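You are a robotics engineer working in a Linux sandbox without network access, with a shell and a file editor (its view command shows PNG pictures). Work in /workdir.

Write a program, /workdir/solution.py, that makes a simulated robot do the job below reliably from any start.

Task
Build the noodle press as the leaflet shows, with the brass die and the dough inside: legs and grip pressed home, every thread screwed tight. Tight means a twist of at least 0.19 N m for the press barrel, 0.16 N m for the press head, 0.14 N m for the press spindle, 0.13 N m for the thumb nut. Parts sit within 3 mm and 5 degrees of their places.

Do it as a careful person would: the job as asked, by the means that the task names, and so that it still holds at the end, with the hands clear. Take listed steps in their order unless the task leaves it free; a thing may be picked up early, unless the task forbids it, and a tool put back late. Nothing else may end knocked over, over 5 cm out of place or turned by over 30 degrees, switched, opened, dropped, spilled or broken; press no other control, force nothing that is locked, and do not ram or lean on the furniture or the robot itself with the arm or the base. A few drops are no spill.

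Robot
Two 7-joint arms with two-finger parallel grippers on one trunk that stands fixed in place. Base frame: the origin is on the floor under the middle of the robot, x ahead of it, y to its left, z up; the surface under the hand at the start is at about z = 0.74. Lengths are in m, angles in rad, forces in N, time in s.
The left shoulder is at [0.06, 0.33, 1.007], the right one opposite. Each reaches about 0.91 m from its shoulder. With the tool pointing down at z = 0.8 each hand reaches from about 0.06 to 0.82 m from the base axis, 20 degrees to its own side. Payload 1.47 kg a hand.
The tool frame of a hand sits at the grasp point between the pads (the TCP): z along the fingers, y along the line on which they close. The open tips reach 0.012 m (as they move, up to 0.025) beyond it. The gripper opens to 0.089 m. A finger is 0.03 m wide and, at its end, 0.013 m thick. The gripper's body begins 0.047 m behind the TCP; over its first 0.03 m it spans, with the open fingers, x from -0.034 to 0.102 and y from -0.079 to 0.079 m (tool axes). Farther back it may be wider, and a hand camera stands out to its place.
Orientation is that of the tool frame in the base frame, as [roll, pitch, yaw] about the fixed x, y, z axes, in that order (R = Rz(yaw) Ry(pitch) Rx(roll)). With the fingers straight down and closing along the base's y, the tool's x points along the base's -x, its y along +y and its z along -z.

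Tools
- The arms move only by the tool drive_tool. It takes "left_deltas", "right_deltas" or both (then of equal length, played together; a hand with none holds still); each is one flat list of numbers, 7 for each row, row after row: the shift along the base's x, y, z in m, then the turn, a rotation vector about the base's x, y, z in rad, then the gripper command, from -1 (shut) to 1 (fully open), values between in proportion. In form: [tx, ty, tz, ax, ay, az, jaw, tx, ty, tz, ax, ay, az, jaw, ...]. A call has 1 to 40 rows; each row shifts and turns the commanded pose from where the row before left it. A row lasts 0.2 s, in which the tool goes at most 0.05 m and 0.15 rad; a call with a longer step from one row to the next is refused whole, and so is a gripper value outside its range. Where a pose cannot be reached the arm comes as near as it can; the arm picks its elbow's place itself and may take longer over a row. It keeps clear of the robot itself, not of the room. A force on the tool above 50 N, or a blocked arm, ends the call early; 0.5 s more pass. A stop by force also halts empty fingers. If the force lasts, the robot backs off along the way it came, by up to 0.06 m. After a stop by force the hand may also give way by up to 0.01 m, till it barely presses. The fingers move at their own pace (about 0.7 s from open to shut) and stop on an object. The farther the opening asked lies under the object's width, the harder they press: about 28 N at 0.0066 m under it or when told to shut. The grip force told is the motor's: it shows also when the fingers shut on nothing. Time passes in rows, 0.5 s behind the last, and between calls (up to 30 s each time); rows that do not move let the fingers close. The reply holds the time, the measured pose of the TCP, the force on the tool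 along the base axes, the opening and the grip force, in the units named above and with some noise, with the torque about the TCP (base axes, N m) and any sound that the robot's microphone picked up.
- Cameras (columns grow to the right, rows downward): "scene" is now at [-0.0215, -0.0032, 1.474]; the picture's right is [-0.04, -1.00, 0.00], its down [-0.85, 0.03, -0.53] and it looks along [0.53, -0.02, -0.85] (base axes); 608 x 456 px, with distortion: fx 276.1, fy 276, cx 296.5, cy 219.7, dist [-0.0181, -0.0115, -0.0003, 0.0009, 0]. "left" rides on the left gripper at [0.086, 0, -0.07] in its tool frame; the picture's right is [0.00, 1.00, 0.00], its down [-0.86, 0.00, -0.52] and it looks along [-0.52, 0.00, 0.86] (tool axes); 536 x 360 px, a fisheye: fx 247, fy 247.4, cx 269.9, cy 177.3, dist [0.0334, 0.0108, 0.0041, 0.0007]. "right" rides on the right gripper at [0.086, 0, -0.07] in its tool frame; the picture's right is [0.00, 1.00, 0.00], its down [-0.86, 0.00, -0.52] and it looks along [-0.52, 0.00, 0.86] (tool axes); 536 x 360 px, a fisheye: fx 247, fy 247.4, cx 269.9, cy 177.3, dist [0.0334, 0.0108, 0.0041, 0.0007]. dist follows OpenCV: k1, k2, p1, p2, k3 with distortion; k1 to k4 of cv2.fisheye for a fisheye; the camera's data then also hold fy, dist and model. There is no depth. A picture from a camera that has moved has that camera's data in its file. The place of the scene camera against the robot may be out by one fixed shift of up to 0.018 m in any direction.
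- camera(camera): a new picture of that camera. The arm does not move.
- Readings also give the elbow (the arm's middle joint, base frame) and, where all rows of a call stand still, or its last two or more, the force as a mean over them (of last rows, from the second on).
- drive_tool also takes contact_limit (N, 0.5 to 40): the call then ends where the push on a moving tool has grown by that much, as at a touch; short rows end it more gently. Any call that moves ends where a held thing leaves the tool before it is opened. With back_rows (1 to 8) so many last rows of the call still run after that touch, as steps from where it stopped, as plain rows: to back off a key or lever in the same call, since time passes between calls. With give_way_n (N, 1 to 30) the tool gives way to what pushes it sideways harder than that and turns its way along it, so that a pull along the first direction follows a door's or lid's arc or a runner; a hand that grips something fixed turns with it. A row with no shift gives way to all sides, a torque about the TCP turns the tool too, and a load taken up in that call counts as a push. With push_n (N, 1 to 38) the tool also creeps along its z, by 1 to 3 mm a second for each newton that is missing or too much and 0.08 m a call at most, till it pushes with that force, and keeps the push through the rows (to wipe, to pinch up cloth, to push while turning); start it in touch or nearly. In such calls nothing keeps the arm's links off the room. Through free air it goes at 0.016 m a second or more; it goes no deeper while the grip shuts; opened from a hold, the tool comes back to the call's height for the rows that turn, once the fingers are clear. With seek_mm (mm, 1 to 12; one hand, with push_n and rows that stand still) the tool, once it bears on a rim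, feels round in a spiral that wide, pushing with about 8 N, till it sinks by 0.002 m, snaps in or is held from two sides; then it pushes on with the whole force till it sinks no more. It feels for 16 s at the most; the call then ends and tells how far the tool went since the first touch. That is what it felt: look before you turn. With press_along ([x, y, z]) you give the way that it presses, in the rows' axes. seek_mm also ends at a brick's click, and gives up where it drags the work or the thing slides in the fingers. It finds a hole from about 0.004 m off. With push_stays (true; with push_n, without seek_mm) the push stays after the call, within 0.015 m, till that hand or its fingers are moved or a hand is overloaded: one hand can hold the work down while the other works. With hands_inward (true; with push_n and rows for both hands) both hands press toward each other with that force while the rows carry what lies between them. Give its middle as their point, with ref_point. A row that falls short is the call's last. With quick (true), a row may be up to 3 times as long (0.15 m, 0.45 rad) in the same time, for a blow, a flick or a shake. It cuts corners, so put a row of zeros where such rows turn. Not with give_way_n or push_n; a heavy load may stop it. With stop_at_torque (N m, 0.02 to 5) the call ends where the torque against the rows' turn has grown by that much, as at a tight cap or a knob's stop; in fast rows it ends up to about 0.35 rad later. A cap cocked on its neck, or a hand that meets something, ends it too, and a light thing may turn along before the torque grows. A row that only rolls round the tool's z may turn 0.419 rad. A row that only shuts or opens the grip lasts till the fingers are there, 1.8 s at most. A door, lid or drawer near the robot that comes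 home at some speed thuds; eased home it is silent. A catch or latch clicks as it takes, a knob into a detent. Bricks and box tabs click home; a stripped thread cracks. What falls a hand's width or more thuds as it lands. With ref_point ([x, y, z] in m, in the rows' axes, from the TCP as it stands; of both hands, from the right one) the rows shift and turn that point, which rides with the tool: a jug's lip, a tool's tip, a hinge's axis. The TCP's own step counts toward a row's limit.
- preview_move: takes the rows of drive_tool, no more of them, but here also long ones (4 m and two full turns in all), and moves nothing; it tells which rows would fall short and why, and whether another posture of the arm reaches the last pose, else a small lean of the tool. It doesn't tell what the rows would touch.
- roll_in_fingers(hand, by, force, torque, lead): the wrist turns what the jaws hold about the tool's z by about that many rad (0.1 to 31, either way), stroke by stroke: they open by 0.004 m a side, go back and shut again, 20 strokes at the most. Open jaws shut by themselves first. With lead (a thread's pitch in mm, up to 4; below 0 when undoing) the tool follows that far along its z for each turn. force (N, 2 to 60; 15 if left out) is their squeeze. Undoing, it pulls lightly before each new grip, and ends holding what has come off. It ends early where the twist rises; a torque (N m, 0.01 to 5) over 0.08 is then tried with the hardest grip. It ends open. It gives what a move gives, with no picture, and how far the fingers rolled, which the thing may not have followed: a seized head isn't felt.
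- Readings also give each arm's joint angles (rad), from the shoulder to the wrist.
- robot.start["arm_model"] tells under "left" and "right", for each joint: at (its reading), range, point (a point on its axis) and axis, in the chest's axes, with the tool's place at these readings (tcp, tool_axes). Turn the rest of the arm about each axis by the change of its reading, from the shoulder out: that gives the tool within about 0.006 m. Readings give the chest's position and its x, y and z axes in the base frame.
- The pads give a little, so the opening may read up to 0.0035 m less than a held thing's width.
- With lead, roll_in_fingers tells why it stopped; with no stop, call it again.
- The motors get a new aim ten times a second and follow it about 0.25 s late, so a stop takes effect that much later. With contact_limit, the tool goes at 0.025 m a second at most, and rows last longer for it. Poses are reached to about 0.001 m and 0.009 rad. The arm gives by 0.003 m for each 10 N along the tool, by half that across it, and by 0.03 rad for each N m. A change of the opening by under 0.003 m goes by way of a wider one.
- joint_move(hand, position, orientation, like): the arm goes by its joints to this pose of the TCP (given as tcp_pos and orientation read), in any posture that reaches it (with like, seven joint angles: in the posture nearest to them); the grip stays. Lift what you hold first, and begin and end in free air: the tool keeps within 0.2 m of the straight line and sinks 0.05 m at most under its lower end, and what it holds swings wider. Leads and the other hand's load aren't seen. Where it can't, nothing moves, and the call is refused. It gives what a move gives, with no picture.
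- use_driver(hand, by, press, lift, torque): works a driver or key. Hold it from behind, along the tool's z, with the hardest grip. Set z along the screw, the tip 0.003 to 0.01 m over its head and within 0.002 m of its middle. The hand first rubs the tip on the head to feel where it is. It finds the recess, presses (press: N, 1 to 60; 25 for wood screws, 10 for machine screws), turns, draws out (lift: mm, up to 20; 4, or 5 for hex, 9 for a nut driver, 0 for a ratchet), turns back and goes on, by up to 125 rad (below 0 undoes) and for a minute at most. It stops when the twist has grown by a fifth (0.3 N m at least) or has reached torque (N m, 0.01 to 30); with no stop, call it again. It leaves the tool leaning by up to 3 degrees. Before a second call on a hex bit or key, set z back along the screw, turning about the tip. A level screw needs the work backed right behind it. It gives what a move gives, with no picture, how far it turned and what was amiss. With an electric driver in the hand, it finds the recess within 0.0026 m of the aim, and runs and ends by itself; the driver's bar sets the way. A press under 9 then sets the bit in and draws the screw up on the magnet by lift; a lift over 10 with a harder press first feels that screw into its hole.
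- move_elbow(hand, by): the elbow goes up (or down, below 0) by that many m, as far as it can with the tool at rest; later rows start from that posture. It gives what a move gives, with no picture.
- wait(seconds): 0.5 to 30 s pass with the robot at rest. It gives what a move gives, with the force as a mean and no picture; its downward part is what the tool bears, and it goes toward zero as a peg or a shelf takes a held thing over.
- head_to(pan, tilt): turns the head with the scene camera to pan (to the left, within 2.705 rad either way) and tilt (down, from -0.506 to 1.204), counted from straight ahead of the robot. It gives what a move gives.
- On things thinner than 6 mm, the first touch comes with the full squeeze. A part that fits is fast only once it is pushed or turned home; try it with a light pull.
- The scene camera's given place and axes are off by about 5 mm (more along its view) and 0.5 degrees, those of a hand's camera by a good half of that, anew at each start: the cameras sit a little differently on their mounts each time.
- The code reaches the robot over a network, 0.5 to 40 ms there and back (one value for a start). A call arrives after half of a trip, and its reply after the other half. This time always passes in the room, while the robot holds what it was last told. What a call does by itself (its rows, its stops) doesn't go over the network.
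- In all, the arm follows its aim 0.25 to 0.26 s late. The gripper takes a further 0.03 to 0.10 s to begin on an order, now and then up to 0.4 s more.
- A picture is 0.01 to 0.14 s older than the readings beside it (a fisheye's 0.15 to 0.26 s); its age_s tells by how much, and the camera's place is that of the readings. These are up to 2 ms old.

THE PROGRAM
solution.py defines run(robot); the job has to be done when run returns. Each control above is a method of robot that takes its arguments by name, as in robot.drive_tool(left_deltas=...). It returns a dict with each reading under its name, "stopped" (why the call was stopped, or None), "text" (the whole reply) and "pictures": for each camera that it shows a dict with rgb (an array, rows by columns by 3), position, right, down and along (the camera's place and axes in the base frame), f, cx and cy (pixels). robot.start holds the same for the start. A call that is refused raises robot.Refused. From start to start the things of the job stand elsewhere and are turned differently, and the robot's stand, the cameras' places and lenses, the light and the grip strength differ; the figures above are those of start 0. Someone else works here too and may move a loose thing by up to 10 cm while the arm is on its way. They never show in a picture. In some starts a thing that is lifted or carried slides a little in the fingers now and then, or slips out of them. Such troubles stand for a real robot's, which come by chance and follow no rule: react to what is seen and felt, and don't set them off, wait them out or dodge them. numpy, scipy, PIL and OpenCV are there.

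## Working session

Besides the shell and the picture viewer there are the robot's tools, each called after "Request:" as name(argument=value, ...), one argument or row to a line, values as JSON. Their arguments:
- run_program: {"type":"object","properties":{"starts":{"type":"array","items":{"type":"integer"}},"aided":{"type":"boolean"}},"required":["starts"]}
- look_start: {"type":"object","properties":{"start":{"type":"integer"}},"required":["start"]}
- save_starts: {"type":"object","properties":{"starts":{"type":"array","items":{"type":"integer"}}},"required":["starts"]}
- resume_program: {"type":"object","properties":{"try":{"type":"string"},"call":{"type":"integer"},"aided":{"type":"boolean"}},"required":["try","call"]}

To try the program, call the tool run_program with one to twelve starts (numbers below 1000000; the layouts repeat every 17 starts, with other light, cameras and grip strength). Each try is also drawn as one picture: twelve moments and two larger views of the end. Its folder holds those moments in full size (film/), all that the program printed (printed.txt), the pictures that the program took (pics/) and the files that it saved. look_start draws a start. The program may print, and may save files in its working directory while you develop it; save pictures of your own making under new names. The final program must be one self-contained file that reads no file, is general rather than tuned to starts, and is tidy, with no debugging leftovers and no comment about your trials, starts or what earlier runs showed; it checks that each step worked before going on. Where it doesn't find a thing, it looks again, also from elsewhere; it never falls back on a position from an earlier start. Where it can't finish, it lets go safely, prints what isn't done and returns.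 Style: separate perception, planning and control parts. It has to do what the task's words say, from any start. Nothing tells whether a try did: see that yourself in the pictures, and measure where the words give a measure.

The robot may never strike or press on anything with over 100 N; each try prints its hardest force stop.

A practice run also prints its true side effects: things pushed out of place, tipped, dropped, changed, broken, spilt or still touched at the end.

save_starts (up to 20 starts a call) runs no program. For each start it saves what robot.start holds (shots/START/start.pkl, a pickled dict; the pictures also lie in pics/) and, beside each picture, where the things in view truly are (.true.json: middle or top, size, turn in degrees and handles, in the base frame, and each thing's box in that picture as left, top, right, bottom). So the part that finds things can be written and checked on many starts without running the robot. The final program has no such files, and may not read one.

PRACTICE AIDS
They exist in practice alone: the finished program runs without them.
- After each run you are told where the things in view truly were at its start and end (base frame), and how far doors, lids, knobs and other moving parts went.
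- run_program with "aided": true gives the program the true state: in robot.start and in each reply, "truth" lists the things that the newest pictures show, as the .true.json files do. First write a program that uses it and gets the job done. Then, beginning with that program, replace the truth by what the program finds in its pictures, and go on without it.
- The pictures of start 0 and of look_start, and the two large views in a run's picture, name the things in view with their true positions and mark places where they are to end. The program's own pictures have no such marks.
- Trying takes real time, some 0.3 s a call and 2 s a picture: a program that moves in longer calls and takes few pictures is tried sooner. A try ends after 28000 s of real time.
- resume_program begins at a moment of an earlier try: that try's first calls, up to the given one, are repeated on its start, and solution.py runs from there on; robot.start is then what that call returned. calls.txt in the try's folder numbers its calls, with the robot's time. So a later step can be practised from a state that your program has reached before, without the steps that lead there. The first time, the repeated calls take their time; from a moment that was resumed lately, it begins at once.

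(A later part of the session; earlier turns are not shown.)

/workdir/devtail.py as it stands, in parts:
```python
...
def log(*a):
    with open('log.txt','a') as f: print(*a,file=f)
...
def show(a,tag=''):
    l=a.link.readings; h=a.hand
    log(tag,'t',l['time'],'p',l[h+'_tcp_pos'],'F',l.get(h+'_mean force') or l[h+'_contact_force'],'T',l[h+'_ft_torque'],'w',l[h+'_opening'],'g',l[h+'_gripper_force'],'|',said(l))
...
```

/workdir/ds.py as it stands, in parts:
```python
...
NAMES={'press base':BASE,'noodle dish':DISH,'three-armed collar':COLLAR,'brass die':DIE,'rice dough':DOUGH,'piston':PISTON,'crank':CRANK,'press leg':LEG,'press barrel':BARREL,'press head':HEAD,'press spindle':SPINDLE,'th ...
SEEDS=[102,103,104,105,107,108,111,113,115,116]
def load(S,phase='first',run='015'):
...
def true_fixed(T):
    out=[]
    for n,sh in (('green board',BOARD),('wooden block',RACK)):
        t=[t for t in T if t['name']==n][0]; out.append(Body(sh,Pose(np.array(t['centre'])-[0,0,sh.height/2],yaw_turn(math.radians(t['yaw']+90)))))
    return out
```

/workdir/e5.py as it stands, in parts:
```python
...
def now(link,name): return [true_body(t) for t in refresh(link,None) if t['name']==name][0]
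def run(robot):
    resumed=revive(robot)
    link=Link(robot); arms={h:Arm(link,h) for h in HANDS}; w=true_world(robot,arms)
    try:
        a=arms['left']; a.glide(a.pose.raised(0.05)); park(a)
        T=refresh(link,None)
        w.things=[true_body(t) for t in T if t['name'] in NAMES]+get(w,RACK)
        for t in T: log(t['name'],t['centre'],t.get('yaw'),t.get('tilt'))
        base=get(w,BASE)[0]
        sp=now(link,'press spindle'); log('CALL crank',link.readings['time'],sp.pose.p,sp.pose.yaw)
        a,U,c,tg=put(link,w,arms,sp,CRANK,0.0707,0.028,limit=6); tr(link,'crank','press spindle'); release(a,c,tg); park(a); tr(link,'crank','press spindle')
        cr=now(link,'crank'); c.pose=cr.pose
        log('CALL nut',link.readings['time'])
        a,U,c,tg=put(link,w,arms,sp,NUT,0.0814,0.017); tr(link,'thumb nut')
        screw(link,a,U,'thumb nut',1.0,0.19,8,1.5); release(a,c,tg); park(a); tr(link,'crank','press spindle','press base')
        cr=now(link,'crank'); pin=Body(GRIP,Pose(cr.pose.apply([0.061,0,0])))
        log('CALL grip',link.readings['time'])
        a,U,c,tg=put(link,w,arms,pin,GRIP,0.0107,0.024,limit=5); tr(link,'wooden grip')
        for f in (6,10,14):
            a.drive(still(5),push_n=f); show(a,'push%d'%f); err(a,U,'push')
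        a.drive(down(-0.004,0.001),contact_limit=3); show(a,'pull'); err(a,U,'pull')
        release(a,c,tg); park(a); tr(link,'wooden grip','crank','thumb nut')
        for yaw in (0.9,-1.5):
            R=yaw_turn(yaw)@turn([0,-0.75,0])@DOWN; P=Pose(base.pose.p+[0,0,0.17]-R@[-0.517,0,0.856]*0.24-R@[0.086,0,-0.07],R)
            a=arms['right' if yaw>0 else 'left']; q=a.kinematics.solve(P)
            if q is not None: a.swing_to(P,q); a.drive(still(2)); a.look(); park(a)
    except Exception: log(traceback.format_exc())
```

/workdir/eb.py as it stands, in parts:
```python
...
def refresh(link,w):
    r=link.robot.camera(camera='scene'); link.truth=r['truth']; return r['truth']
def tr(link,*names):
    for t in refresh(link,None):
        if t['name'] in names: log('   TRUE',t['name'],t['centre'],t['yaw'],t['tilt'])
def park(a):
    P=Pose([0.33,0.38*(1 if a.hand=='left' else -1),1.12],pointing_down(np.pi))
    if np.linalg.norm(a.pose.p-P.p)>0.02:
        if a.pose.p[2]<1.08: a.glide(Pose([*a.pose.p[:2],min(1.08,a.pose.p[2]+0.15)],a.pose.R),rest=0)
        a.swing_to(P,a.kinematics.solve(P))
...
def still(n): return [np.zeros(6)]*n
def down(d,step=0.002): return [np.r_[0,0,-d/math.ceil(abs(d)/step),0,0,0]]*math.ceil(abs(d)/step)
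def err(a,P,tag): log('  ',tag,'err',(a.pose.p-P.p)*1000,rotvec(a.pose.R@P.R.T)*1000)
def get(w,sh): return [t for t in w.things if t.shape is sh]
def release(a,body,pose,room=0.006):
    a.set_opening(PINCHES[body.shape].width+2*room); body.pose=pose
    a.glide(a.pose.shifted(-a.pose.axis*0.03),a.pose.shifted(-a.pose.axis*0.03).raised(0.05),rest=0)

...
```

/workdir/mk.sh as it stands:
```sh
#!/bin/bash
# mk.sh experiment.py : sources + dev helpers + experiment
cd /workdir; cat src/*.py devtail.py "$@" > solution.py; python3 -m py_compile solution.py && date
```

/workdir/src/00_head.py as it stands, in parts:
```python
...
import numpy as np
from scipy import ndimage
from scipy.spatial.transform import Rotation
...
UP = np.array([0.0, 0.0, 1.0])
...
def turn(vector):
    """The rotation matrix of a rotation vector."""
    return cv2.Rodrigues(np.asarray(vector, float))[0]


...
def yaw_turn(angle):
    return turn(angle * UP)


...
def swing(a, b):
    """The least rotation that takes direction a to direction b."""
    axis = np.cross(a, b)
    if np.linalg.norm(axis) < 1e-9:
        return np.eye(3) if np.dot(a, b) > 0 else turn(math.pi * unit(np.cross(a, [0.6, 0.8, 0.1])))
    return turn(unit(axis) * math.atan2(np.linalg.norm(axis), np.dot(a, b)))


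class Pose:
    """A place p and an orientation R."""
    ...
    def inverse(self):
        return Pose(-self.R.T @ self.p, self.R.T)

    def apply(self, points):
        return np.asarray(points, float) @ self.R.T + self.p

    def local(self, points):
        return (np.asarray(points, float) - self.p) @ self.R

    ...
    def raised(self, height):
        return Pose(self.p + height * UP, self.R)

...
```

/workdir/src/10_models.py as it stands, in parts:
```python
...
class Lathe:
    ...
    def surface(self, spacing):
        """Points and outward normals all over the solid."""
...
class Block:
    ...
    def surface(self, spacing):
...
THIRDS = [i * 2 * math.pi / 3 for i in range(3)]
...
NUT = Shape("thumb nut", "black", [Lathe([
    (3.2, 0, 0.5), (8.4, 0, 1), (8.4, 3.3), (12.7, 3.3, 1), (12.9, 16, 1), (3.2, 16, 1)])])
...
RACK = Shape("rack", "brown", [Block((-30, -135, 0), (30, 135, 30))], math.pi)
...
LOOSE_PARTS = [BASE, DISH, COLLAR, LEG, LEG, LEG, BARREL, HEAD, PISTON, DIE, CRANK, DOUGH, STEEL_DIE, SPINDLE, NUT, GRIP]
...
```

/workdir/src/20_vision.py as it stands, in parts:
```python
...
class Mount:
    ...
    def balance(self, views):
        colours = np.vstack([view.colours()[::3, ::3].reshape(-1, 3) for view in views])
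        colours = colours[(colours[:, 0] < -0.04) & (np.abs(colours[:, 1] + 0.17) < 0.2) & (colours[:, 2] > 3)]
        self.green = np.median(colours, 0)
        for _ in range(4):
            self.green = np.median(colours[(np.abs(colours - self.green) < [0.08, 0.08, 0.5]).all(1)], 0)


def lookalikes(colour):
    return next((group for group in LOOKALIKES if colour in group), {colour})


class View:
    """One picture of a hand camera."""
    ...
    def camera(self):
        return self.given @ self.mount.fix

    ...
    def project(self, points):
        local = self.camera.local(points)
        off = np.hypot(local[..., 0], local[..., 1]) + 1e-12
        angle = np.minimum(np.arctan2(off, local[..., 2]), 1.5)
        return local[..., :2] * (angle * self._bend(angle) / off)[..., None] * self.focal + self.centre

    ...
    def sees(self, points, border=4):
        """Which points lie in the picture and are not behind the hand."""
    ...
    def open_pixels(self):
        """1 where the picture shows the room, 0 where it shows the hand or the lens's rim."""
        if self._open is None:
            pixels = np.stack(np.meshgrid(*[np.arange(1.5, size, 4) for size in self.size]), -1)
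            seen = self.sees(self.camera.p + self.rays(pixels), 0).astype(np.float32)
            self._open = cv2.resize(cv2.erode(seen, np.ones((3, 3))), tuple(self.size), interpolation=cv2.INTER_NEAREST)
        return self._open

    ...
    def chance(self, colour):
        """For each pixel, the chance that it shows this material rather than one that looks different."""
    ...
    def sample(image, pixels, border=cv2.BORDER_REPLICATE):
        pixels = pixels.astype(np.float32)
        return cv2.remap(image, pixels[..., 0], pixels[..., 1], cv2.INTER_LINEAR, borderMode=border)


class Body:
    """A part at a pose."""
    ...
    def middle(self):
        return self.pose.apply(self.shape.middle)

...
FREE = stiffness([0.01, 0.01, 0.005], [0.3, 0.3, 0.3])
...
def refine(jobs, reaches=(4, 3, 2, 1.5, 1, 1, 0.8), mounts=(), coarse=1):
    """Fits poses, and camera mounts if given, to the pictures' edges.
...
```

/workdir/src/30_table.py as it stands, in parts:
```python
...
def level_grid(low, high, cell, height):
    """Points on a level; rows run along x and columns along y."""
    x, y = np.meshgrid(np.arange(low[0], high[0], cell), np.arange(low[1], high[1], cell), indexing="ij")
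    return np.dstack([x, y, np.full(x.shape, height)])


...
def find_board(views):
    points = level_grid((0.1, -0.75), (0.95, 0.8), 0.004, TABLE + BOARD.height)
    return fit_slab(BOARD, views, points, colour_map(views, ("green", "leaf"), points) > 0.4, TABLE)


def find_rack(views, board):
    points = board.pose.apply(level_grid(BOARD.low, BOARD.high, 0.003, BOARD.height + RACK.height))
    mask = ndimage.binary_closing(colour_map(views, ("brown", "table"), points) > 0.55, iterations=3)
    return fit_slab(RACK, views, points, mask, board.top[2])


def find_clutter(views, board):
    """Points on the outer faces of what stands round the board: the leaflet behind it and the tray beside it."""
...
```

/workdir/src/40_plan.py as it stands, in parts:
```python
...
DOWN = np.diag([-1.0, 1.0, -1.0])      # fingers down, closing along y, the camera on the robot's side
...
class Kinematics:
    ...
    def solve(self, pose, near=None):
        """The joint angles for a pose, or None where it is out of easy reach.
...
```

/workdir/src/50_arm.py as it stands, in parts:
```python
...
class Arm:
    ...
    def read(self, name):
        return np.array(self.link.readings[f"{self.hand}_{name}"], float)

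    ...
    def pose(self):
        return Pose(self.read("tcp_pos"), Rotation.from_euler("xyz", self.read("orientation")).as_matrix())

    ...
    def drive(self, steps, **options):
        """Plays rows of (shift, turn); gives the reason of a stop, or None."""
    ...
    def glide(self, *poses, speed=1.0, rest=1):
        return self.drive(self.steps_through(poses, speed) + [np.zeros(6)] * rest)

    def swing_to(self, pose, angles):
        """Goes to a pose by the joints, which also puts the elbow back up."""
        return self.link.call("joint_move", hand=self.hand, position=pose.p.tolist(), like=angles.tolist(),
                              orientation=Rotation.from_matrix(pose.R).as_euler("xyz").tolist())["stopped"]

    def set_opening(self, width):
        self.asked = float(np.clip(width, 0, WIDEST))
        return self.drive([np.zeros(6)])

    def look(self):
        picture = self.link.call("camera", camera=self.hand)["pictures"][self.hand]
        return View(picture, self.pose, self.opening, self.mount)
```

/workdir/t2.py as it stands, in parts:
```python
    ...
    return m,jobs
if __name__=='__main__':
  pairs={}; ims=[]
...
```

```bash
cd /workdir && cat runs/016_start12/log.txt | cut -c1-250; ls runs/016_start12/pics | tail
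```

```text
press base [0.476, 0.017, 0.763] -90.0 0
noodle dish [0.475, 0.017, 0.773] 66.0 0
three-armed collar [0.494, 0.017, 0.845] -89.0 0
brass die [0.476, 0.017, 0.853] 157.0 0
rice dough [0.476, 0.018, 0.868] 159.0 0
piston [0.494, -0.319, 0.764] 108.0 0
crank [0.403, -0.135, 0.764] -99.0 0
press leg [0.548, 0.017, 0.807] -135.0 0
press leg [0.439, 0.079, 0.807] -135.0 0
press leg [0.44, -0.046, 0.807] -135.0 0
press barrel [0.476, 0.017, 0.882] 161.0 0
press head [0.476, 0.017, 0.927] -39.0 0
press spindle [0.476, 0.017, 0.963] -147.0 0
thumb nut [0.322, -0.139, 0.752] 112.0 49
wooden grip [0.444, -0.389, 0.766] -145.0 0
orange t-shirt [0.438, 0.612, 0.778] None None
CALL crank 559.5 [0.476  0.017  0.9165] -2.5656340004316642
== crank left q7 -0.84 -0.35 gap 0.005
grip None t 570.7 p [0.4094, -0.0983, 0.7762] F [-0.13, 0.04, 0.16] T [0.01, -0.01, 0.01] w 0.0219 g 27.9 | 
   above err [-1.7322 -0.332   0.0508] [-7.7816 -4.5401 -5.1641]
 t 576.5 p [0.471, 0.0217, 1.0424] F [-0.8, 0.9, -1.0] T [0.01, 0.04, 0.0] w 0.0219 g 27.9 | 
down t 579.4 p [0.4715, 0.0218, 1.0244] F [-1.1, 1.3, 0.3] T [0.05, 0.05, 0.0] w 0.0219 g 28.1 | stopped in row 13 (left hand): the force on the tool changed by as much as was asked
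   down err [-1.2322 -0.232  10.0508] [-6.1015 -3.4551 -5.1637]
   TRUE crank [0.491, -0.01, 1.013] -58.0 0
   TRUE press spindle [0.476, 0.017, 0.963] -147.0 0
   TRUE crank [0.493, -0.01, 1.0] -57.0 13
   TRUE press spindle [0.476, 0.017, 0.963] -147.0 0
CALL nut 583.3
Traceback (most recent call last):
  File "solution.py", line 1074, in run
    a,U,c,tg=put(link,w,arms,sp,NUT,0.0814,0.017); tr(link,'thumb nut')
             ~~~^^^^^^^^^^^^^^^^^^^^^^^^^^^^^^^^^
  File "solution.py", line 1050, in put
    a,U=fetch(link,w,arms,c,tg,high=above+0.015,others=others)
        ~~~~~^^^^^^^^^^^^^^^^^^^^^^^^^^^^^^^^^^^^^^^^^^^^^^^^^
  File "solution.py", line 986, in fetch
    try: return fetch1(link,w,arms,body,target,others,high=high)
                ~~~~~~^^^^^^^^^^^^^^^^^^^^^^^^^^^^^^^^^^^^^^^^^^
  File "solution.py", line 996, in fetch1
    if b is None: raise Trouble('no plan '+body.shape.name)
                  ^^^^^^^^^^^^^^^^^^^^^^^^^^^^^^^^^^^^^^^^^
<run_path>.Trouble: no plan thumb nut

189_scene.json
189_scene.png
197_left.json
197_left.png
199_scene.json
199_scene.png
203_scene.json
203_scene.png
204_scene.json
204_scene.png
```

View /workdir/runs/016_start12/film.png

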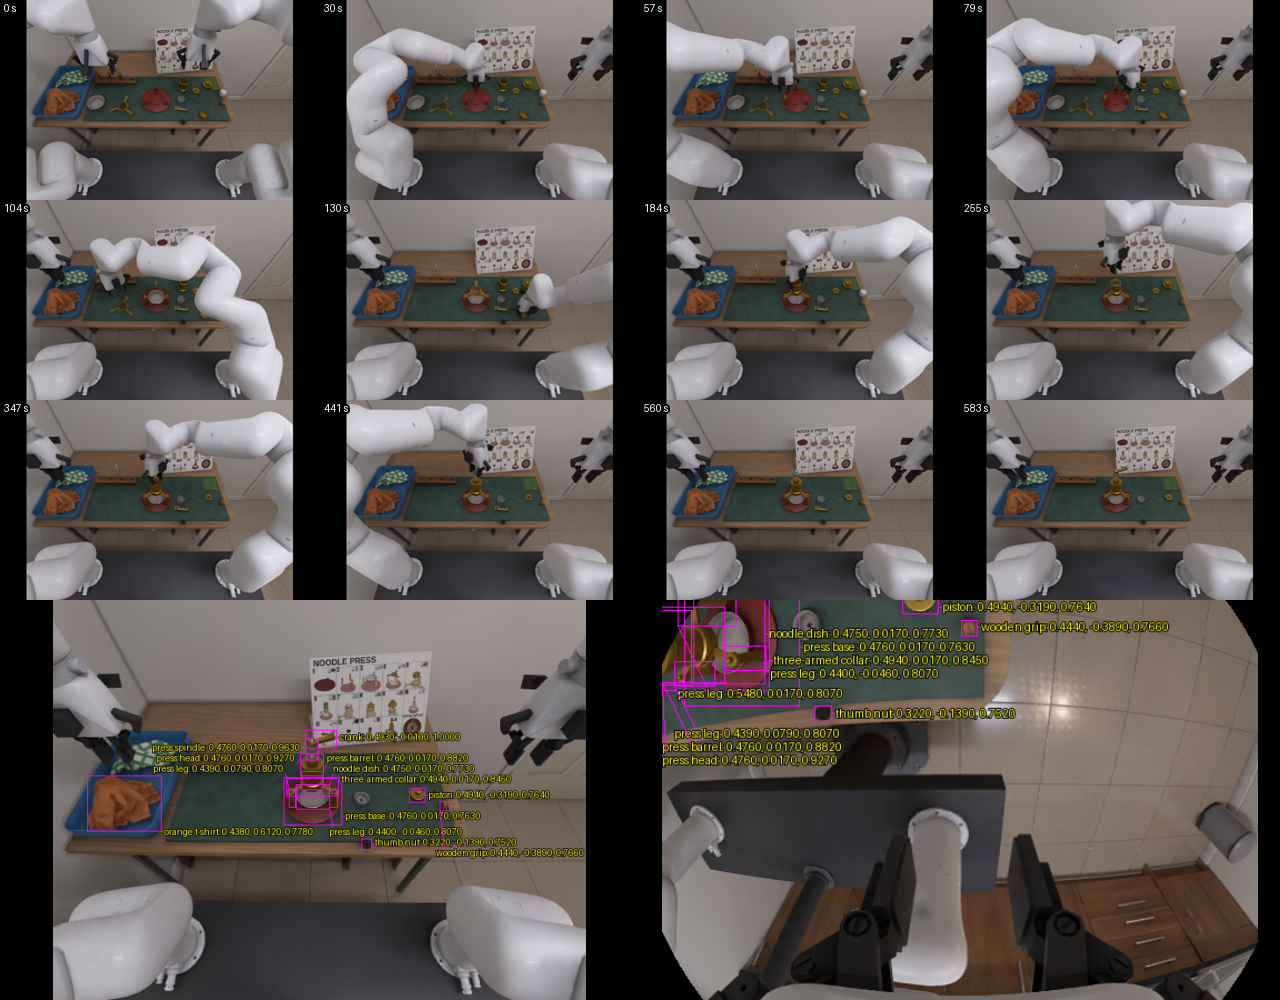

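```bash
cd /workdir && tail -n 24 runs/016_start12/calls.txt; python3 - <<'EOF'
import cv2
im=cv2.imread('runs/016_start12/pics/197_left.png'); cv2.imwrite('m1.png',cv2.resize(im,None,fx=2.2,fy=2.2,interpolation=cv2.INTER_CUBIC))
EOF
```

```text
144 554.2 s roll_in_fingers
145 554.2 s camera
146 554.2 s camera
147 554.2 s camera
148 555.8 s drive_tool
149 557.3 s drive_tool
150 559.5 s joint_move
151 559.5 s camera
152 559.6 s camera
153 564.2 s drive_tool
154 566.1 s joint_move
155 569.6 s drive_tool
156 570.7 s drive_tool
157 573.0 s drive_tool
158 575.3 s drive_tool
159 576.5 s drive_tool
160 576.5 s camera
161 579.4 s drive_tool
162 579.4 s camera
163 580.4 s drive_tool
164 581.7 s drive_tool
165 583.3 s joint_move
166 583.3 s camera
167 583.4 s camera
```

View /workdir/m1.png

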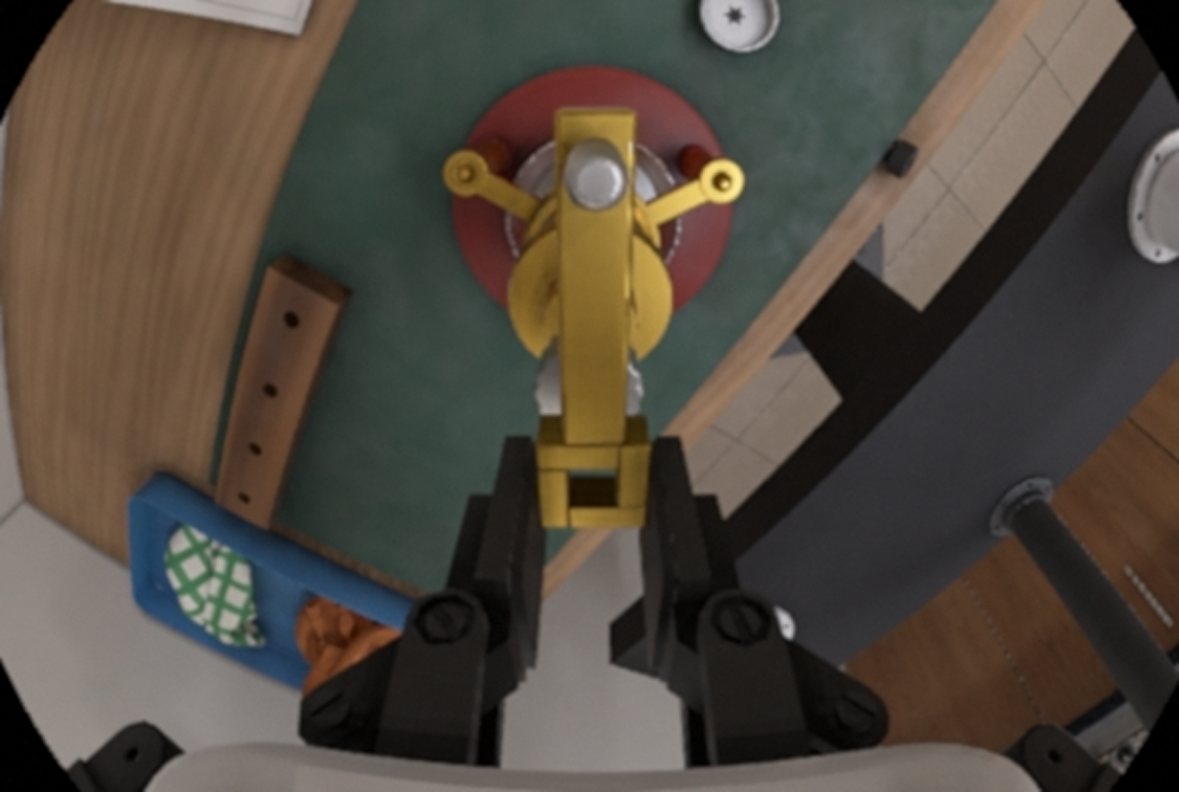

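```bash
cd /workdir && python3 - <<'EOF'
s=open('e5.py').read()
s=s.replace("""tr(link,'crank','press spindle'); release(a,c,tg)""","""tr(link,'crank','press spindle')
        a.drive(still(4),push_n=8,seek_mm=3); show(a,'seek'); err(a,U,'seek'); tr(link,'crank','press spindle'); a.look()
        release(a,c,tg)""")
s=s.replace("""        log('CALL nut',link.readings['time'])
""","""        log('CALL nut',link.readings['time'])
        n=get(w,NUT)[0]; t=[t for t in refresh(link,None) if t['name']=='thumb nut'][0]; log(t)
        if t['tilt']>10:
            a=arms['right']; Rb=w.board.pose.R; mid=np.array(t['centre']); th=math.radians(t['tilt'])
            R0=Rb@turn([0,-th/2,0])@DOWN; T=Pose(mid+[0,0,0.007-0.012]-R0[:,2]*0.025+[0,0,0.004],R0)
            H=T.raised(0.12); a.asked=0.04; a.glide(a.pose); a.swing_to(H,a.kinematics.solve(H)); a.look(); a.glide(T.raised(0.02),speed=0.6); a.drive(down(0.02),contact_limit=3); show(a,'at nut'); a.set_opening(0); show(a,'nut')
            G=a.pose.inverse()@Pose(mid-Rb@turn([0,-th,0])@[0,0,0.008],Rb@turn([0,-th,0]))
            U=Pose([0.39,-0.2,0.752],Rb)@G.inverse()
            a.glide(a.pose.raised(0.05),U.raised(0.04),U.raised(0.005),speed=0.6); a.look(); a.drive(down(0.01),contact_limit=2); show(a,'nut down'); a.set_opening(0.04); a.glide(a.pose.raised(0.1)); park(a)
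            tr(link,'thumb nut'); n.pose=now(link,'thumb nut').pose
""")
open('e5.py','w').write(s)
EOF
./mk.sh eb.py e5.py
```

```text
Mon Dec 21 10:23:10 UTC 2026
```

Request:
resume_program(
  try="013_start12",
  call=148,
  aided=true,
)

```text
start 12: the program ran to its end; ended at 865 s after 95 calls; force stops 0; side effects: none; picture: runs/017_start12/film.png
truly, at the start (base frame, m): press base middle [0.476, 0.017, 0.763], turned -90.0 degrees; noodle dish middle [0.439, 0.386, 0.763], turned 101.0 degrees; three-armed collar middle [0.436, 0.216, 0.758], turned -100.0 degrees; brass die middle [0.365, -0.262, 0.759], turned 124.0 degrees; rice dough middle [0.517, -0.411, 0.77], turned 116.0 degrees; piston middle [0.545, -0.246, 0.764], turned 107.0 degrees; crank middle [0.403, -0.135, 0.764], turned -99.0 degrees; press leg middle [0.622, 0.398, 0.81], turned -90.0 degrees; press leg middle [0.623, 0.328, 0.81], turned -90.0 degrees; press leg middle [0.624, 0.258, 0.81], turned -90.0 degrees; press barrel middle [0.57, -0.159, 0.787], turned -123.0 degrees; press head middle [0.595, -0.332, 0.767], turned -12.0 degrees; press spindle middle [0.71, 0.299, 0.786], turned 48.0 degrees; thumb nut middle [0.322, -0.139, 0.752], turned 113.0 degrees; wooden grip middle [0.444, -0.389, 0.766], turned -145.0 degrees; steel die middle [0.472, -0.138, 0.759], turned -90.0 degrees
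truly, at the end (base frame, m): press base middle [0.476, 0.017, 0.763], turned -90.0 degrees; noodle dish middle [0.475, 0.017, 0.773], turned 66.0 degrees; three-armed collar middle [0.494, 0.017, 0.845], turned -89.0 degrees; piston middle [0.494, -0.319, 0.764], turned 108.0 degrees; crank middle [0.492, -0.008, 1.003], turned -57.0 degrees; press leg middle [0.548, 0.017, 0.807], turned -135.0 degrees; press leg middle [0.439, 0.079, 0.807], turned -135.0 degrees; press leg middle [0.44, -0.046, 0.807], turned -135.0 degrees; press barrel middle [0.476, 0.017, 0.882], turned 161.0 degrees; press head middle [0.476, 0.017, 0.927], turned -39.0 degrees; press spindle middle [0.476, 0.017, 0.963], turned -146.0 degrees; thumb nut middle [0.476, 0.017, 1.007], turned -24.0 degrees; wooden grip middle [0.51, -0.035, 1.016], turned -112.0 degrees; orange t-shirt middle [0.438, 0.612, 0.778]
```

```bash
cd /workdir; tail -n +17 runs/017_start12/log.txt | cut -c1-330
```

```text
grip None t 571.8 p [0.407, -0.1021, 0.7766] F [0.38, -0.22, 0.02] T [-0.02, -0.02, 0.02] w 0.0222 g 28.0 | 
   above err [-1.1322 -0.632  -0.0492] [-0.2225  0.3412  3.8377]
 t 577.6 p [0.4716, 0.0214, 1.0423] F [0.2, 0.1, 0.1] T [0.05, 0.0, 0.02] w 0.0222 g 28.2 | 
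down t 580.6 p [0.472, 0.0214, 1.0252] F [-0.5, 0.1, 0.2] T [0.06, 0.04, 0.03] w 0.0222 g 28.2 | stopped in row 13 (left hand): the force on the tool changed by as much as was asked
   down err [-0.7322 -0.632  10.8508] [-1.6459 -2.9711  1.8401]
   TRUE crank [0.49, -0.006, 1.013] -57.0 0
   TRUE press spindle [0.476, 0.017, 0.963] -147.0 0
seek t 584.3 p [0.4735, 0.021, 1.0146] F [-1.05, 0.22, 4.65] T [0.01, 0.01, 0.0] w 0.0222 g 28.1 | the left tool went since the first touch: [0.0015, -0.0005, -0.0104] | stopped in row 4 (left hand): it sank and bears again, or is held from two sides
   seek err [ 0.7678 -1.032   0.2508] [-4.996  -5.1553  2.8432]
   TRUE crank [0.492, -0.007, 1.003] -57.0 0
   TRUE press spindle [0.476, 0.017, 0.963] -147.0 0
   TRUE crank [0.493, -0.009, 1.0] -57.0 10
   TRUE press spindle [0.476, 0.017, 0.963] -147.0 0
CALL nut 588.9
{'name': 'thumb nut', 'centre': [0.322, -0.139, 0.752], 'size': [0.026, 0.026, 0.016], 'yaw': 112.0, 'tilt': 49, 'foot_top_z': [0.734, 0.77]}
at nut t 597.5 p [0.313, -0.1382, 0.7751] F [0.4, -0.2, 0.2] T [0.0, 0.03, 0.03] w 0.0398 g 0.0 | 
nut t 598.4 p [0.3131, -0.1382, 0.7751] F [0.01, -0.07, 0.12] T [0.01, -0.03, 0.02] w 0.0245 g 27.3 | 
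nut down t 603.9 p [0.401, -0.199, 0.7806] F [-0.4, 0.2, 1.2] T [-0.03, -0.02, 0.03] w 0.0245 g 27.7 | stopped in row 4 (right hand): the force on the tool changed by as much as was asked
   TRUE thumb nut [0.39, -0.199, 0.758] 113.0 0
== thumb nut left q7 -0.16 -0.35 gap 0.011
grip None t 625.9 p [0.3903, -0.1972, 0.7808] F [0.24, 0.23, -0.03] T [0.02, -0.01, -0.01] w 0.026 g 27.6 | 
   above err [ 0.2 -1.1  0.1] [-4.2213 -0.8467  1.8345]
 t 631.5 p [0.4762, 0.0159, 1.0446] F [0.8, -0.1, -1.1] T [-0.02, 0.03, 0.01] w 0.026 g 28.4 | 
down t 632.9 p [0.4759, 0.0164, 1.0399] F [-0.6, 0.8, 0.5] T [-0.01, 0.04, 0.02] w 0.026 g 27.7 | stopped in row 5 (left hand): the force on the tool changed by as much as was asked
   down err [-0.1 -0.6 12.4] [-2.545   0.2441  1.8361]
   TRUE thumb nut [0.477, 0.015, 1.017] 123.0 0
  roll 670.0 fingers rolled: 9.425 | strokes: 5
    err [-0.5  0.  10.9] [-11.6394   5.0722  -0.1994]
   TRUE crank [0.493, -0.009, 1.0] -56.0 9
   TRUE press spindle [0.476, 0.017, 0.963] -146.0 0
   TRUE thumb nut [0.476, 0.017, 1.012] -57.0 0
  roll 709.5 fingers rolled: 9.425 | strokes: 5
    err [-0.4  0.   9.3] [-2.5454  0.2403  4.8361]
   TRUE crank [0.493, -0.009, 1.0] -56.0 8
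   TRUE press spindle [0.476, 0.017, 0.963] -146.0 0
   TRUE thumb nut [0.476, 0.017, 1.011] 123.0 0
  roll 748.8 fingers rolled: 9.425 | strokes: 5
    err [-0.5  0.1  9. ] [-1.6429 -2.9728  3.8401]
   TRUE crank [0.493, -0.008, 1.001] -57.0 5
   TRUE press spindle [0.476, 0.017, 0.963] -146.0 0
   TRUE thumb nut [0.476, 0.017, 1.009] -56.0 0
  roll 788.3 fingers rolled: 9.425 | strokes: 5
    err [-0.1 -0.3  7.9] [-10.9397  -5.1827  -3.1718]
   TRUE crank [0.492, -0.008, 1.002] -57.0 1
   TRUE press spindle [0.476, 0.017, 0.963] -146.0 0
   TRUE thumb nut [0.476, 0.017, 1.008] 124.0 0
  roll 813.6 fingers rolled: 2.758 | strokes: 4 | stopped: the twist at the wrist rose to the torque asked for
    err [-0.5 -0.6  8.4] [  3.7998  -1.5862 182.8338]
   TRUE crank [0.492, -0.008, 1.003] -57.0 0
   TRUE press spindle [0.476, 0.017, 0.963] -146.0 0
   TRUE thumb nut [0.476, 0.017, 1.007] -24.0 0
   TRUE press base [0.476, 0.017, 0.763] -90.0 0
   TRUE crank [0.492, -0.008, 1.003] -57.0 0
   TRUE press spindle [0.476, 0.017, 0.963] -146.0 0
CALL grip 818.3
== grip right q7 0.02 0.19 gap 0.012
grip None t 827.7 p [0.4441, -0.3896, 0.7855] F [0.07, -0.03, 0.0] T [0.01, -0.01, 0.0] w 0.0218 g 27.7 | 
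   above err [ 0.8626 -0.6948 -0.8492] [2.5501 3.2255 2.2973]
 t 834.2 p [0.5104, -0.0357, 1.0575] F [-0.6, 0.0, -0.8] T [0.01, -0.01, 0.02] w 0.0218 g 28.1 | 
down t 837.7 p [0.5102, -0.0349, 1.0344] F [-0.7, 0.8, 0.7] T [0.05, 0.0, -0.02] w 0.0216 g 27.9 | heard: snap | stopped in row 14 (right hand): the force on the tool changed by as much as was asked
   down err [0.6626 0.1052 0.0508] [4.241  1.7624 2.3009]
   TRUE wooden grip [0.51, -0.035, 1.016] -112.0 0
push6 t 839.2 p [0.5103, -0.0349, 1.0343] F [-1.91, -0.69, 5.09] T [0.0, 0.05, -0.01] w 0.0216 g 27.9 | 
   push err [ 0.7626  0.1052 -0.0492] [ 4.0849 -0.4703  1.3045]
push10 t 840.7 p [0.5105, -0.0349, 1.0342] F [-3.16, -1.58, 9.29] T [0.01, 0.06, 0.0] w 0.0216 g 28.0 | 
   push err [ 0.9626  0.1052 -0.1492] [ 4.8514 -2.3175  1.3081]
push14 t 842.2 p [0.511, -0.0348, 1.032] F [-2.66, -1.5, 11.95] T [-0.05, 0.03, -0.02] w 0.0216 g 28.0 | 
   push err [ 1.4626  0.2052 -2.3492] [ 6.7643 -6.939   0.3171]
pull t 843.1 p [0.5108, -0.0347, 1.0321] F [-0.9, 0.6, 0.2] T [0.02, -0.03, -0.03] w 0.0216 g 28.1 | stopped in row 2 (right hand): the force on the tool changed by as much as was asked
   pull err [ 1.2626  0.3052 -2.2492] [ 6.7643 -6.939   0.3171]
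   TRUE crank [0.492, -0.008, 1.003] -57.0 0
   TRUE thumb nut [0.476, 0.017, 1.007] -24.0 0
   TRUE wooden grip [0.51, -0.035, 1.016] -112.0 0
```

```bash
cd /workdir && python3 - <<'EOF'
from ds import *
for S in SEEDS:
  for ph in ('first','second'):
    V,T,_=load(S,ph)
    if not V: continue
    b,r=true_fixed(T)
    s=[]
    for t in T:
        if t['name'] in NAMES and (t['tilt']>2 or abs(t['foot_top_z'][0]-0.75)>0.002) and not (t['name']=='press leg' and t['tilt']<3):
            s.append(f"{t['name'].split()[-1]} {(b.pose.local(t['centre'])[:2]*1e3).round().astype(int)} t{t['tilt']} z{t['foot_top_z'][0]}")
    print(S,ph[0],len([t for t in T if t['name'] in NAMES]),'; '.join(s))
V,T,_=load(102); b,r=true_fixed(T)
print([(t['name'],r.pose.local(t['centre'])) for t in T if t['name'] in('press leg','press spindle')], b.pose.local(r.pose.p))
EOF
```

```text
102 f 16 crank [-181 -110] t15 z0.739; grip [-191 -316] t0 z0.74
102 s 16 dough [  46 -409] t87 z0.74; crank [-91 -98] t93 z0.749; leg [106 377] t23 z0.766; grip [-191 -316] t0 z0.74
103 f 16 piston [ 149 -449] t15 z0.737; crank [   0 -455] t0 z0.74; spindle [203 273] t0 z0.74; nut [-188  -67] t0 z0.74; grip [ -77 -440] t0 z0.74
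103 s 16 piston [ 147 -450] t15 z0.737; crank [   0 -455] t0 z0.74; leg [116 291] t30 z0.767; spindle [202 272] t0 z0.74; nut [-188  -67] t0 z0.74; grip [ -78 -441] t0 z0.74
104 f 16 nut [-195 -194] t90 z0.735
104 s 16 leg [ 59 254] t90 z0.749; barrel [-109 -970] t93 z-0.005; nut [-195 -194] t90 z0.735
105 f 16 spindle [206 305] t0 z0.74; grip [  39 -450] t85 z0.736
107 f 16 nut [  47 -440] t22 z0.737
107 s 16 nut [  47 -440] t22 z0.737; grip [ 123 -402] t83 z0.744
108 f 16 die [  17 -440] t20 z0.737; crank [-178  -44] t15 z0.74; nut [-185 -327] t45 z0.734
108 s 16 die [  19 -460] t0 z0.74; dough [  -1 -210] t93 z0.742; crank [-300  -24] t90 z0.012; leg [124 422] t85 z0.775; spindle [-301  218] t82 z-0.013; nut [-185 -327] t45 z0.734
111 f 16 dough [ 174 -452] t0 z0.74; crank [-190 -226] t18 z0.739
111 s 16 dough [ 126 -790] t93 z-0.008; crank [-190 -226] t18 z0.739; grip [-139 -159] t83 z0.744
113 f 16 nut [-184 -155] t52 z0.734
115 f 16 barrel [   9 -451] t13 z0.738; spindle [189 289] t0 z0.74; grip [-191 -221] t87 z0.735
116 f 16 barrel [ -70 -445] t16 z0.738; head [  21 -443] t15 z0.739; spindle [204 109] t0 z0.74
[('press leg', array([0.   , 0.105, 0.06 ])), ('press leg', array([0.   , 0.035, 0.06 ])), ('press leg', array([ 0.   , -0.035,  0.06 ])), ('press spindle', array([-0.278, -0.169,  0.046]))] [0.12  0.275 0.01 ]
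```

```bash
cd /workdir && cat > src/32_search.py <<'EOF'

def orientations(shape, tilts, step=0.35):
    """The orientations at these tilts that look different from one another."""
    spins = np.arange(0, shape.period - 0.01, step * 0.75) if shape.period > 2 else [0.0]
    for tilt in tilts:
        count = max(1, round(2 * math.pi * math.sin(tilt) / step))
        for bearing in np.arange(count) * 2 * math.pi / count:
            for spin in spins:
                yield yaw_turn(bearing) @ turn([0, tilt, 0]) @ yaw_turn(spin)


def depth_picture(view, body):
    """How far from the camera the body is at each pixel; infinite beside it."""
    points = body.points()
    pixels = np.round(view.project(points)).astype(int)
    distances = np.linalg.norm(points - view.camera.p, axis=1)
    inside = ((pixels >= 0) & (pixels < view.size)).all(1)
    depth = np.full(view.size[::-1], np.inf, np.float32)
    if inside.any():
        np.minimum.at(depth, (pixels[inside, 1], pixels[inside, 0]), distances[inside])
        gaps = math.ceil(1.2 * body.shape.spacing * view.focal[0] / distances[inside].min())
        depth = cv2.dilate(cv2.erode(depth, np.ones((2 * gaps + 3,) * 2)), np.ones((2 * gaps + 1,) * 2))
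    return depth


class Patch:
    """What one view shows round a spot, on a square grid across the line of sight."""

    def __init__(self, view, evidence, depth, shape, spot, reach):
        self.shape, self.spot, self.cell = shape, spot, 1.25 * shape.spacing
        self.distance = np.linalg.norm(spot - view.camera.p)
        self.axes = swing(UP, (spot - view.camera.p) / self.distance)
        self.half = math.ceil(1.1 * np.linalg.norm(shape.surface()[0] - shape.middle, axis=1).max() / self.cell) + 4
        self.reach = math.ceil(reach / self.cell)
        line = np.arange(-self.half - self.reach, self.half + self.reach + 1) * self.cell
        pixels = view.project(spot + line[:, None, None] * self.axes[:, 0] + line[:, None] * self.axes[:, 1])
        in_front = cv2.remap(depth, pixels.astype(np.float32), None, cv2.INTER_NEAREST) < self.distance - 0.01
        self.evidence = view.sample(evidence, pixels, cv2.BORDER_CONSTANT) * ~in_front
        self.shown = float(np.mean(self.evidence != 0))

    def template(self, R):
        """Positive over the part's silhouette and negative in a band round it."""
        local = (self.shape.surface()[0] - self.shape.middle) @ (R.T @ self.axes)
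        cells = np.round(local[:, :2] / (self.cell * (1 + local[:, 2:] / self.distance))).astype(int) + self.half
        inside = np.zeros((2 * self.half + 1,) * 2, np.uint8)
        inside[tuple(np.clip(cells, 0, 2 * self.half).T)] = 1
        inside = cv2.morphologyEx(inside, cv2.MORPH_CLOSE, np.ones((3, 3)))
        band = cv2.dilate(inside, np.ones((7, 7))) - inside
        return (inside / inside.sum() - band / max(1, band.sum())).astype(np.float32)

    def contrast(self, R, middles):
        """How well the part's colour fills its silhouette and stops at it, with its middle at these places."""
        scores = cv2.matchTemplate(self.evidence, self.template(R), cv2.TM_CCORR)
        local = (middles - self.spot) @ self.axes
        cells = local[..., 1::-1] / (self.cell * (1 + local[..., 2:] / self.distance)) + self.reach
        return View.sample(scores, cells, cv2.BORDER_CONSTANT)


class Search:
    """Looks for parts in some views, in what the bodies known so far leave unexplained."""

    CELL = 0.005
    FLOORS = np.array([0.0, 0.01, 0.018, 0.025, 0.04])     # over the table: board, base, rack holes, rack

    def __init__(self, views, board, clutter, known, near=None):
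        self.views, self.known = views, []
        self.depths = [np.full(view.size[::-1], np.inf, np.float32) for view in views]
        self.taken = [{} for _ in views]
        for body in known:
            self.explain(body)
        low, high = np.array([-0.235, -0.5]), np.array([0.33, 0.5])
        if near is not None:
            centre = board.pose.local(near)[:2]
            low, high = np.maximum(low, centre - 0.16), np.minimum(high, centre + 0.16)
        self.ground = board.pose.apply(level_grid(low, high, self.CELL, 0.0))
        self.free = cKDTree(clutter[:, :2]).query(self.ground[..., :2])[0] > 0.008
        self.levels = np.arange(0.008, 0.11, 0.01)
        points = (self.ground + self.levels[:, None, None, None] * UP).reshape(-1, *self.ground.shape[1:])
        self.pixels = [view.project(points).astype(np.float32) for view in views]
        self.distances = [np.linalg.norm(points - view.camera.p, axis=-1).astype(np.float32) for view in views]

    def explain(self, body):
        self.known.append(body)
        for view, depth, taken in zip(self.views, self.depths, self.taken):
            own = depth_picture(view, body)
            np.minimum(depth, own, out=depth)
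            for colour in lookalikes(body.shape.colour):
                taken[colour] = np.isfinite(own) | taken.get(colour, False)
        self._evidence, self._votes = {}, {}

    def evidence(self, colour):
        """For each view, from -0.5 to 0.5 how each pixel speaks for the colour; 0 where it tells nothing."""
        if colour not in self._evidence:
            self._evidence[colour] = [
                ((view.chance(colour) - 0.5) * view.open_pixels() * np.logical_not(taken.get(colour, False)))
                .astype(np.float32) for view, taken in zip(self.views, self.taken)]
        return self._evidence[colour]

    def spots(self, shape, count):
        """Places over which most views agree on the part's colour, in a blob of about its size."""
        if shape.colour not in self._votes:
            total = weight = 0.0
            for evidence, depth, pixels, distance in zip(self.evidence(shape.colour), self.depths, self.pixels,
                                                         self.distances):
                said = View.sample(evidence, pixels, cv2.BORDER_CONSTANT)
                counts = (said != 0) & (cv2.remap(depth, pixels, None, cv2.INTER_NEAREST) > distance - 0.01)
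                counts = counts * (0.3 / np.maximum(distance, 0.2)) ** 2
                total, weight = total + counts * (said + 0.5), weight + counts
            self._votes[shape.colour] = (total / (weight + 0.3)).reshape(len(self.levels), *self.free.shape) ** 2
        plan = self._votes[shape.colour][self.levels < shape.height + 0.035].max(0) * self.free
        blur = 0.22 * (shape.high - shape.low)[:2].min() / self.CELL + 0.4
        blobs = ndimage.gaussian_filter(plan, blur) - 0.7 * ndimage.gaussian_filter(plan, 2 * blur)
        peaks = np.argwhere((blobs == ndimage.maximum_filter(blobs, 5)) & (blobs > 0.03))
        return [self.ground[i, j] for i, j in sorted(peaks, key=lambda peak: -blobs[tuple(peak)])[:count]]

    def patches(self, shape, spot, reach, count=6):
        """The patches of the nearest views that show the spot."""
        patches = [Patch(view, evidence, depth, shape, spot, reach)
                   for view, evidence, depth in zip(self.views, self.evidence(shape.colour), self.depths)
                   if view.sees(spot[None])[0]]
        return sorted(patches, key=lambda patch: patch.distance / (patch.shown + 1e-3))[:count]

    def guess(self, shape, spot, tilts):
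        """The pose near a spot, lying on one of the floors, whose silhouettes fit best."""
        span = 0.012 + 0.25 * (shape.high - shape.low)[:2].max() + 0.4 * shape.height * math.sin(max(tilts))
        patches = self.patches(shape, spot + (0.01 + shape.middle[2] * math.cos(min(tilts))) * UP, span + 0.02)
        if not patches:
            return 0.0, None
        places = spot + level_grid((-span, -span), (span, span), patches[0].cell, 0.0).reshape(-1, 3)
        places = places + self.FLOORS[:, None, None] * UP

        def best_place(R):
            middles = places - ((shape.surface()[0] - shape.middle) @ R[2]).min() * UP
            scores = sum(patch.contrast(R, middles) for patch in patches) / (len(patches) + 0.1)
            scores = scores - self.FLOORS[:, None] * 1.0 - 0.02 * (R[2, 2] < 0.999)
            index = np.unravel_index(scores.argmax(), scores.shape)
            return scores[index], Pose(middles[index] - R @ shape.middle, R)

        score, pose = max(map(best_place, orientations(shape, tilts)), key=lambda pair: pair[0])
        for step in (0.3, 0.15, 0.15) if score > 0.15 else ():
            axes = [[math.cos(a), math.sin(a), 0] for a in THIRDS] + [UP] * (shape.period > 2)
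            tries = [best_place(turn(sign * step * np.array(axis)) @ pose.R) for axis in axes for sign in (-1, 1)]
            score, pose = max(tries + [(score, pose)], key=lambda pair: pair[0])
        return score, Body(shape, pose)

    def rate(self, body):
        """How well colour and edges together bear a body out, 0 to 1."""
        patches = self.patches(body.shape, body.middle, body.shape.spacing)
        contrast = sum(patch.contrast(body.pose.R, body.middle[None, None])[0, 0] for patch in patches)
        return (contrast / (sum(patch.shown for patch in patches) + 0.2) + body.support) / 2

    def sharpen(self, body):
        body.covers = [other for other in self.known if np.linalg.norm(other.middle - body.middle) < 0.16]
        views = sorted((view for view in self.views if view.sees(body.middle[None])[0]),
                       key=lambda view: np.linalg.norm(view.camera.p - body.middle))[:6]
        refine([(body, views, FREE)], reaches=(2.5, 2, 1.5, 1.5, 1, 0.8), coarse=2)
        return self.rate(body), body

    def clashes(self, body):
        points = body.points()
        return any(other.shape is not RACK and np.linalg.norm(other.middle - body.middle) < 0.15 and
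                   cKDTree(other.points()).query(points, distance_upper_bound=0.004)[0].clip(0, 1).mean() < 0.7
                   for other in self.known)

    def find(self, shapes, enough=0.4):
        """Bodies for as many of these shapes as can be told; the surest are settled first."""
        missing, found = list(shapes), []
        for tilts, sure in (((0.0,), 0.62), ((0.0, 0.4), 0.55), ((0.0, 0.4, 0.8, 1.2, math.pi / 2), enough)):
            candidates = []
            for shape in dict.fromkeys(missing):
                guesses = [self.guess(shape, spot, tilts) for spot in self.spots(shape, 2 * len(missing) // 3 + 3)]
                guesses.sort(key=lambda pair: -pair[0])
                candidates += [self.sharpen(body) for score, body in guesses[:2 + missing.count(shape)] if score > 0.15]
            for rating, body in sorted(candidates, key=lambda pair: -pair[0]):
                if body.shape in missing and not self.clashes(body) and self.rate(body) > max(sure, enough):
                    body.rating = rating, self.rate(body), len(tilts)
                    missing.remove(body.shape)
                    found.append(body)
                    self.explain(body)
        return found
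EOF
sed -i 's/^from scipy import ndimage$/from scipy import ndimage\nfrom scipy.spatial import cKDTree/' src/00_head.py
cat > f2.py <<'EOF'
from ds import *
def report(found,T,tag=''):
    out=[]; TT=[t for t in T if t['name'] in NAMES and t['centre'][2]>0.7]; used=[]
    for b in found:
        mid=b.pose.apply((b.shape.low+b.shape.high)/2)
        ts=[t for t in TT if NAMES[t['name']] is b.shape]
        if not ts: out.append(f'!!FALSE {b.shape.name} {b.rating[0]:.2f} {mid}'); continue
        t=min(ts,key=lambda t:np.linalg.norm(mid-t['centre'])); e=np.linalg.norm(mid-t['centre'])*1e3; dt=math.degrees(b.pose.tilt)-t['tilt']; used.append(t)
        bad=e>6 or abs(dt)>8
        if bad or b.rating[2]>1 or b.rating[1]<0.66: out.append(f"{'!!' if bad else ''}{b.shape.name} r{b.rating[1]:.2f}/{b.rating[2]} e{e:.0f} t{t['tilt']}{dt:+.0f}")
    out+=['!!MISS '+t['name'] for t in TT if not any(t is u for u in used)]
    print(tag,'; '.join(out),flush=True)
def job(a):
    S,ph=a
    V,T,_=load(S,ph)
    if not V: return
    for m in {v.mount for v in V}: m.balance([v for v in V if v.mount is m])
    b=find_board(V); r=find_rack(V,b); C=find_clutter(V,b); t=time.time()
    found=Search(V,b,C,[r]).find(LOOSE_PARTS)
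    report(found,T,f'{S}{ph[0]} {time.time()-t:.0f}s')
if __name__=='__main__':
    from multiprocessing import Pool
    cv2.setNumThreads(1)
    A=[(int(s[:-1]),{'f':'first','s':'second'}[s[-1]]) for s in sys.argv[1:]] or [(S,p) for S in SEEDS for p in ('first','second')]
    with Pool(2) as p: p.map(job,A,1)
EOF
export OMP_NUM_THREADS=1 OPENBLAS_NUM_THREADS=1; timeout 550 python3 f2.py 102f 103f 104f 105f
```

```text
103f 99s crank r0.65/1 e3 t0+1; !!steel die r0.64/1 e1 t0+15; piston r0.63/1 e3 t15-5; dish r0.62/1 e1 t0+5; dough r0.61/2 e2 t0+7; !!thumb nut r0.61/2 e3 t0+13; leg r0.58/2 e3 t0+1; leg r0.55/5 e3 t0+1; leg r0.54/5 e3 t0+1; spindle r0.53/5 e2 t0+1; !!grip r0.47/5 e5 t0+59
102f 175s !!steel die r0.64/1 e2 t0+10; brass die r0.62/1 e2 t0+4; !!collar r0.63/1 e28 t0+2; barrel r0.60/2 e2 t0+1; crank r0.58/2 e2 t15-2; !!head r0.58/2 e2 t0+9; !!piston r0.59/2 e2 t0+14; thumb nut r0.56/2 e3 t0+7; dough r0.55/2 e4 t0+6; spindle r0.54/5 e3 t0+1; !!dish r0.52/5 e3 t0+9; grip r0.49/5 e3 t0+1; leg r0.48/5 e3 t0+3; !!leg r0.46/5 e7 t0+5; leg r0.45/5 e3 t0+1
105f 86s !!collar r0.69/1 e31 t0+1; brass die r0.65/1 e2 t0+5; crank r0.65/1 e3 t0+6; !!steel die r0.64/1 e1 t0+12; leg r0.61/2 e2 t0+1; dish r0.60/2 e3 t0+5; dough r0.59/2 e1 t0+3; leg r0.59/2 e2 t0+0; leg r0.57/2 e2 t0+1; spindle r0.53/5 e1 t0+1; grip r0.49/5 e0 t85-2
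104f 196s collar r0.63/1 e6 t0+1; base r0.63/1 e2 t0+1; steel die r0.61/2 e6 t0+5; leg r0.61/2 e5 t0+2; !!crank r0.61/2 e4 t0+11; brass die r0.60/2 e3 t0+7; barrel r0.60/2 e2 t0+0; head r0.57/2 e4 t0+5; !!dish r0.56/2 e7 t0+2; !!piston r0.55/2 e2 t0+9; leg r0.54/5 e4 t0+2; dough r0.52/5 e4 t0+7; !!spindle r0.51/5 e7 t0+3; !!leg r0.47/5 e8 t0+2; grip r0.48/5 e3 t0+4; !!thumb nut r0.48/5 e5 t90-18
```

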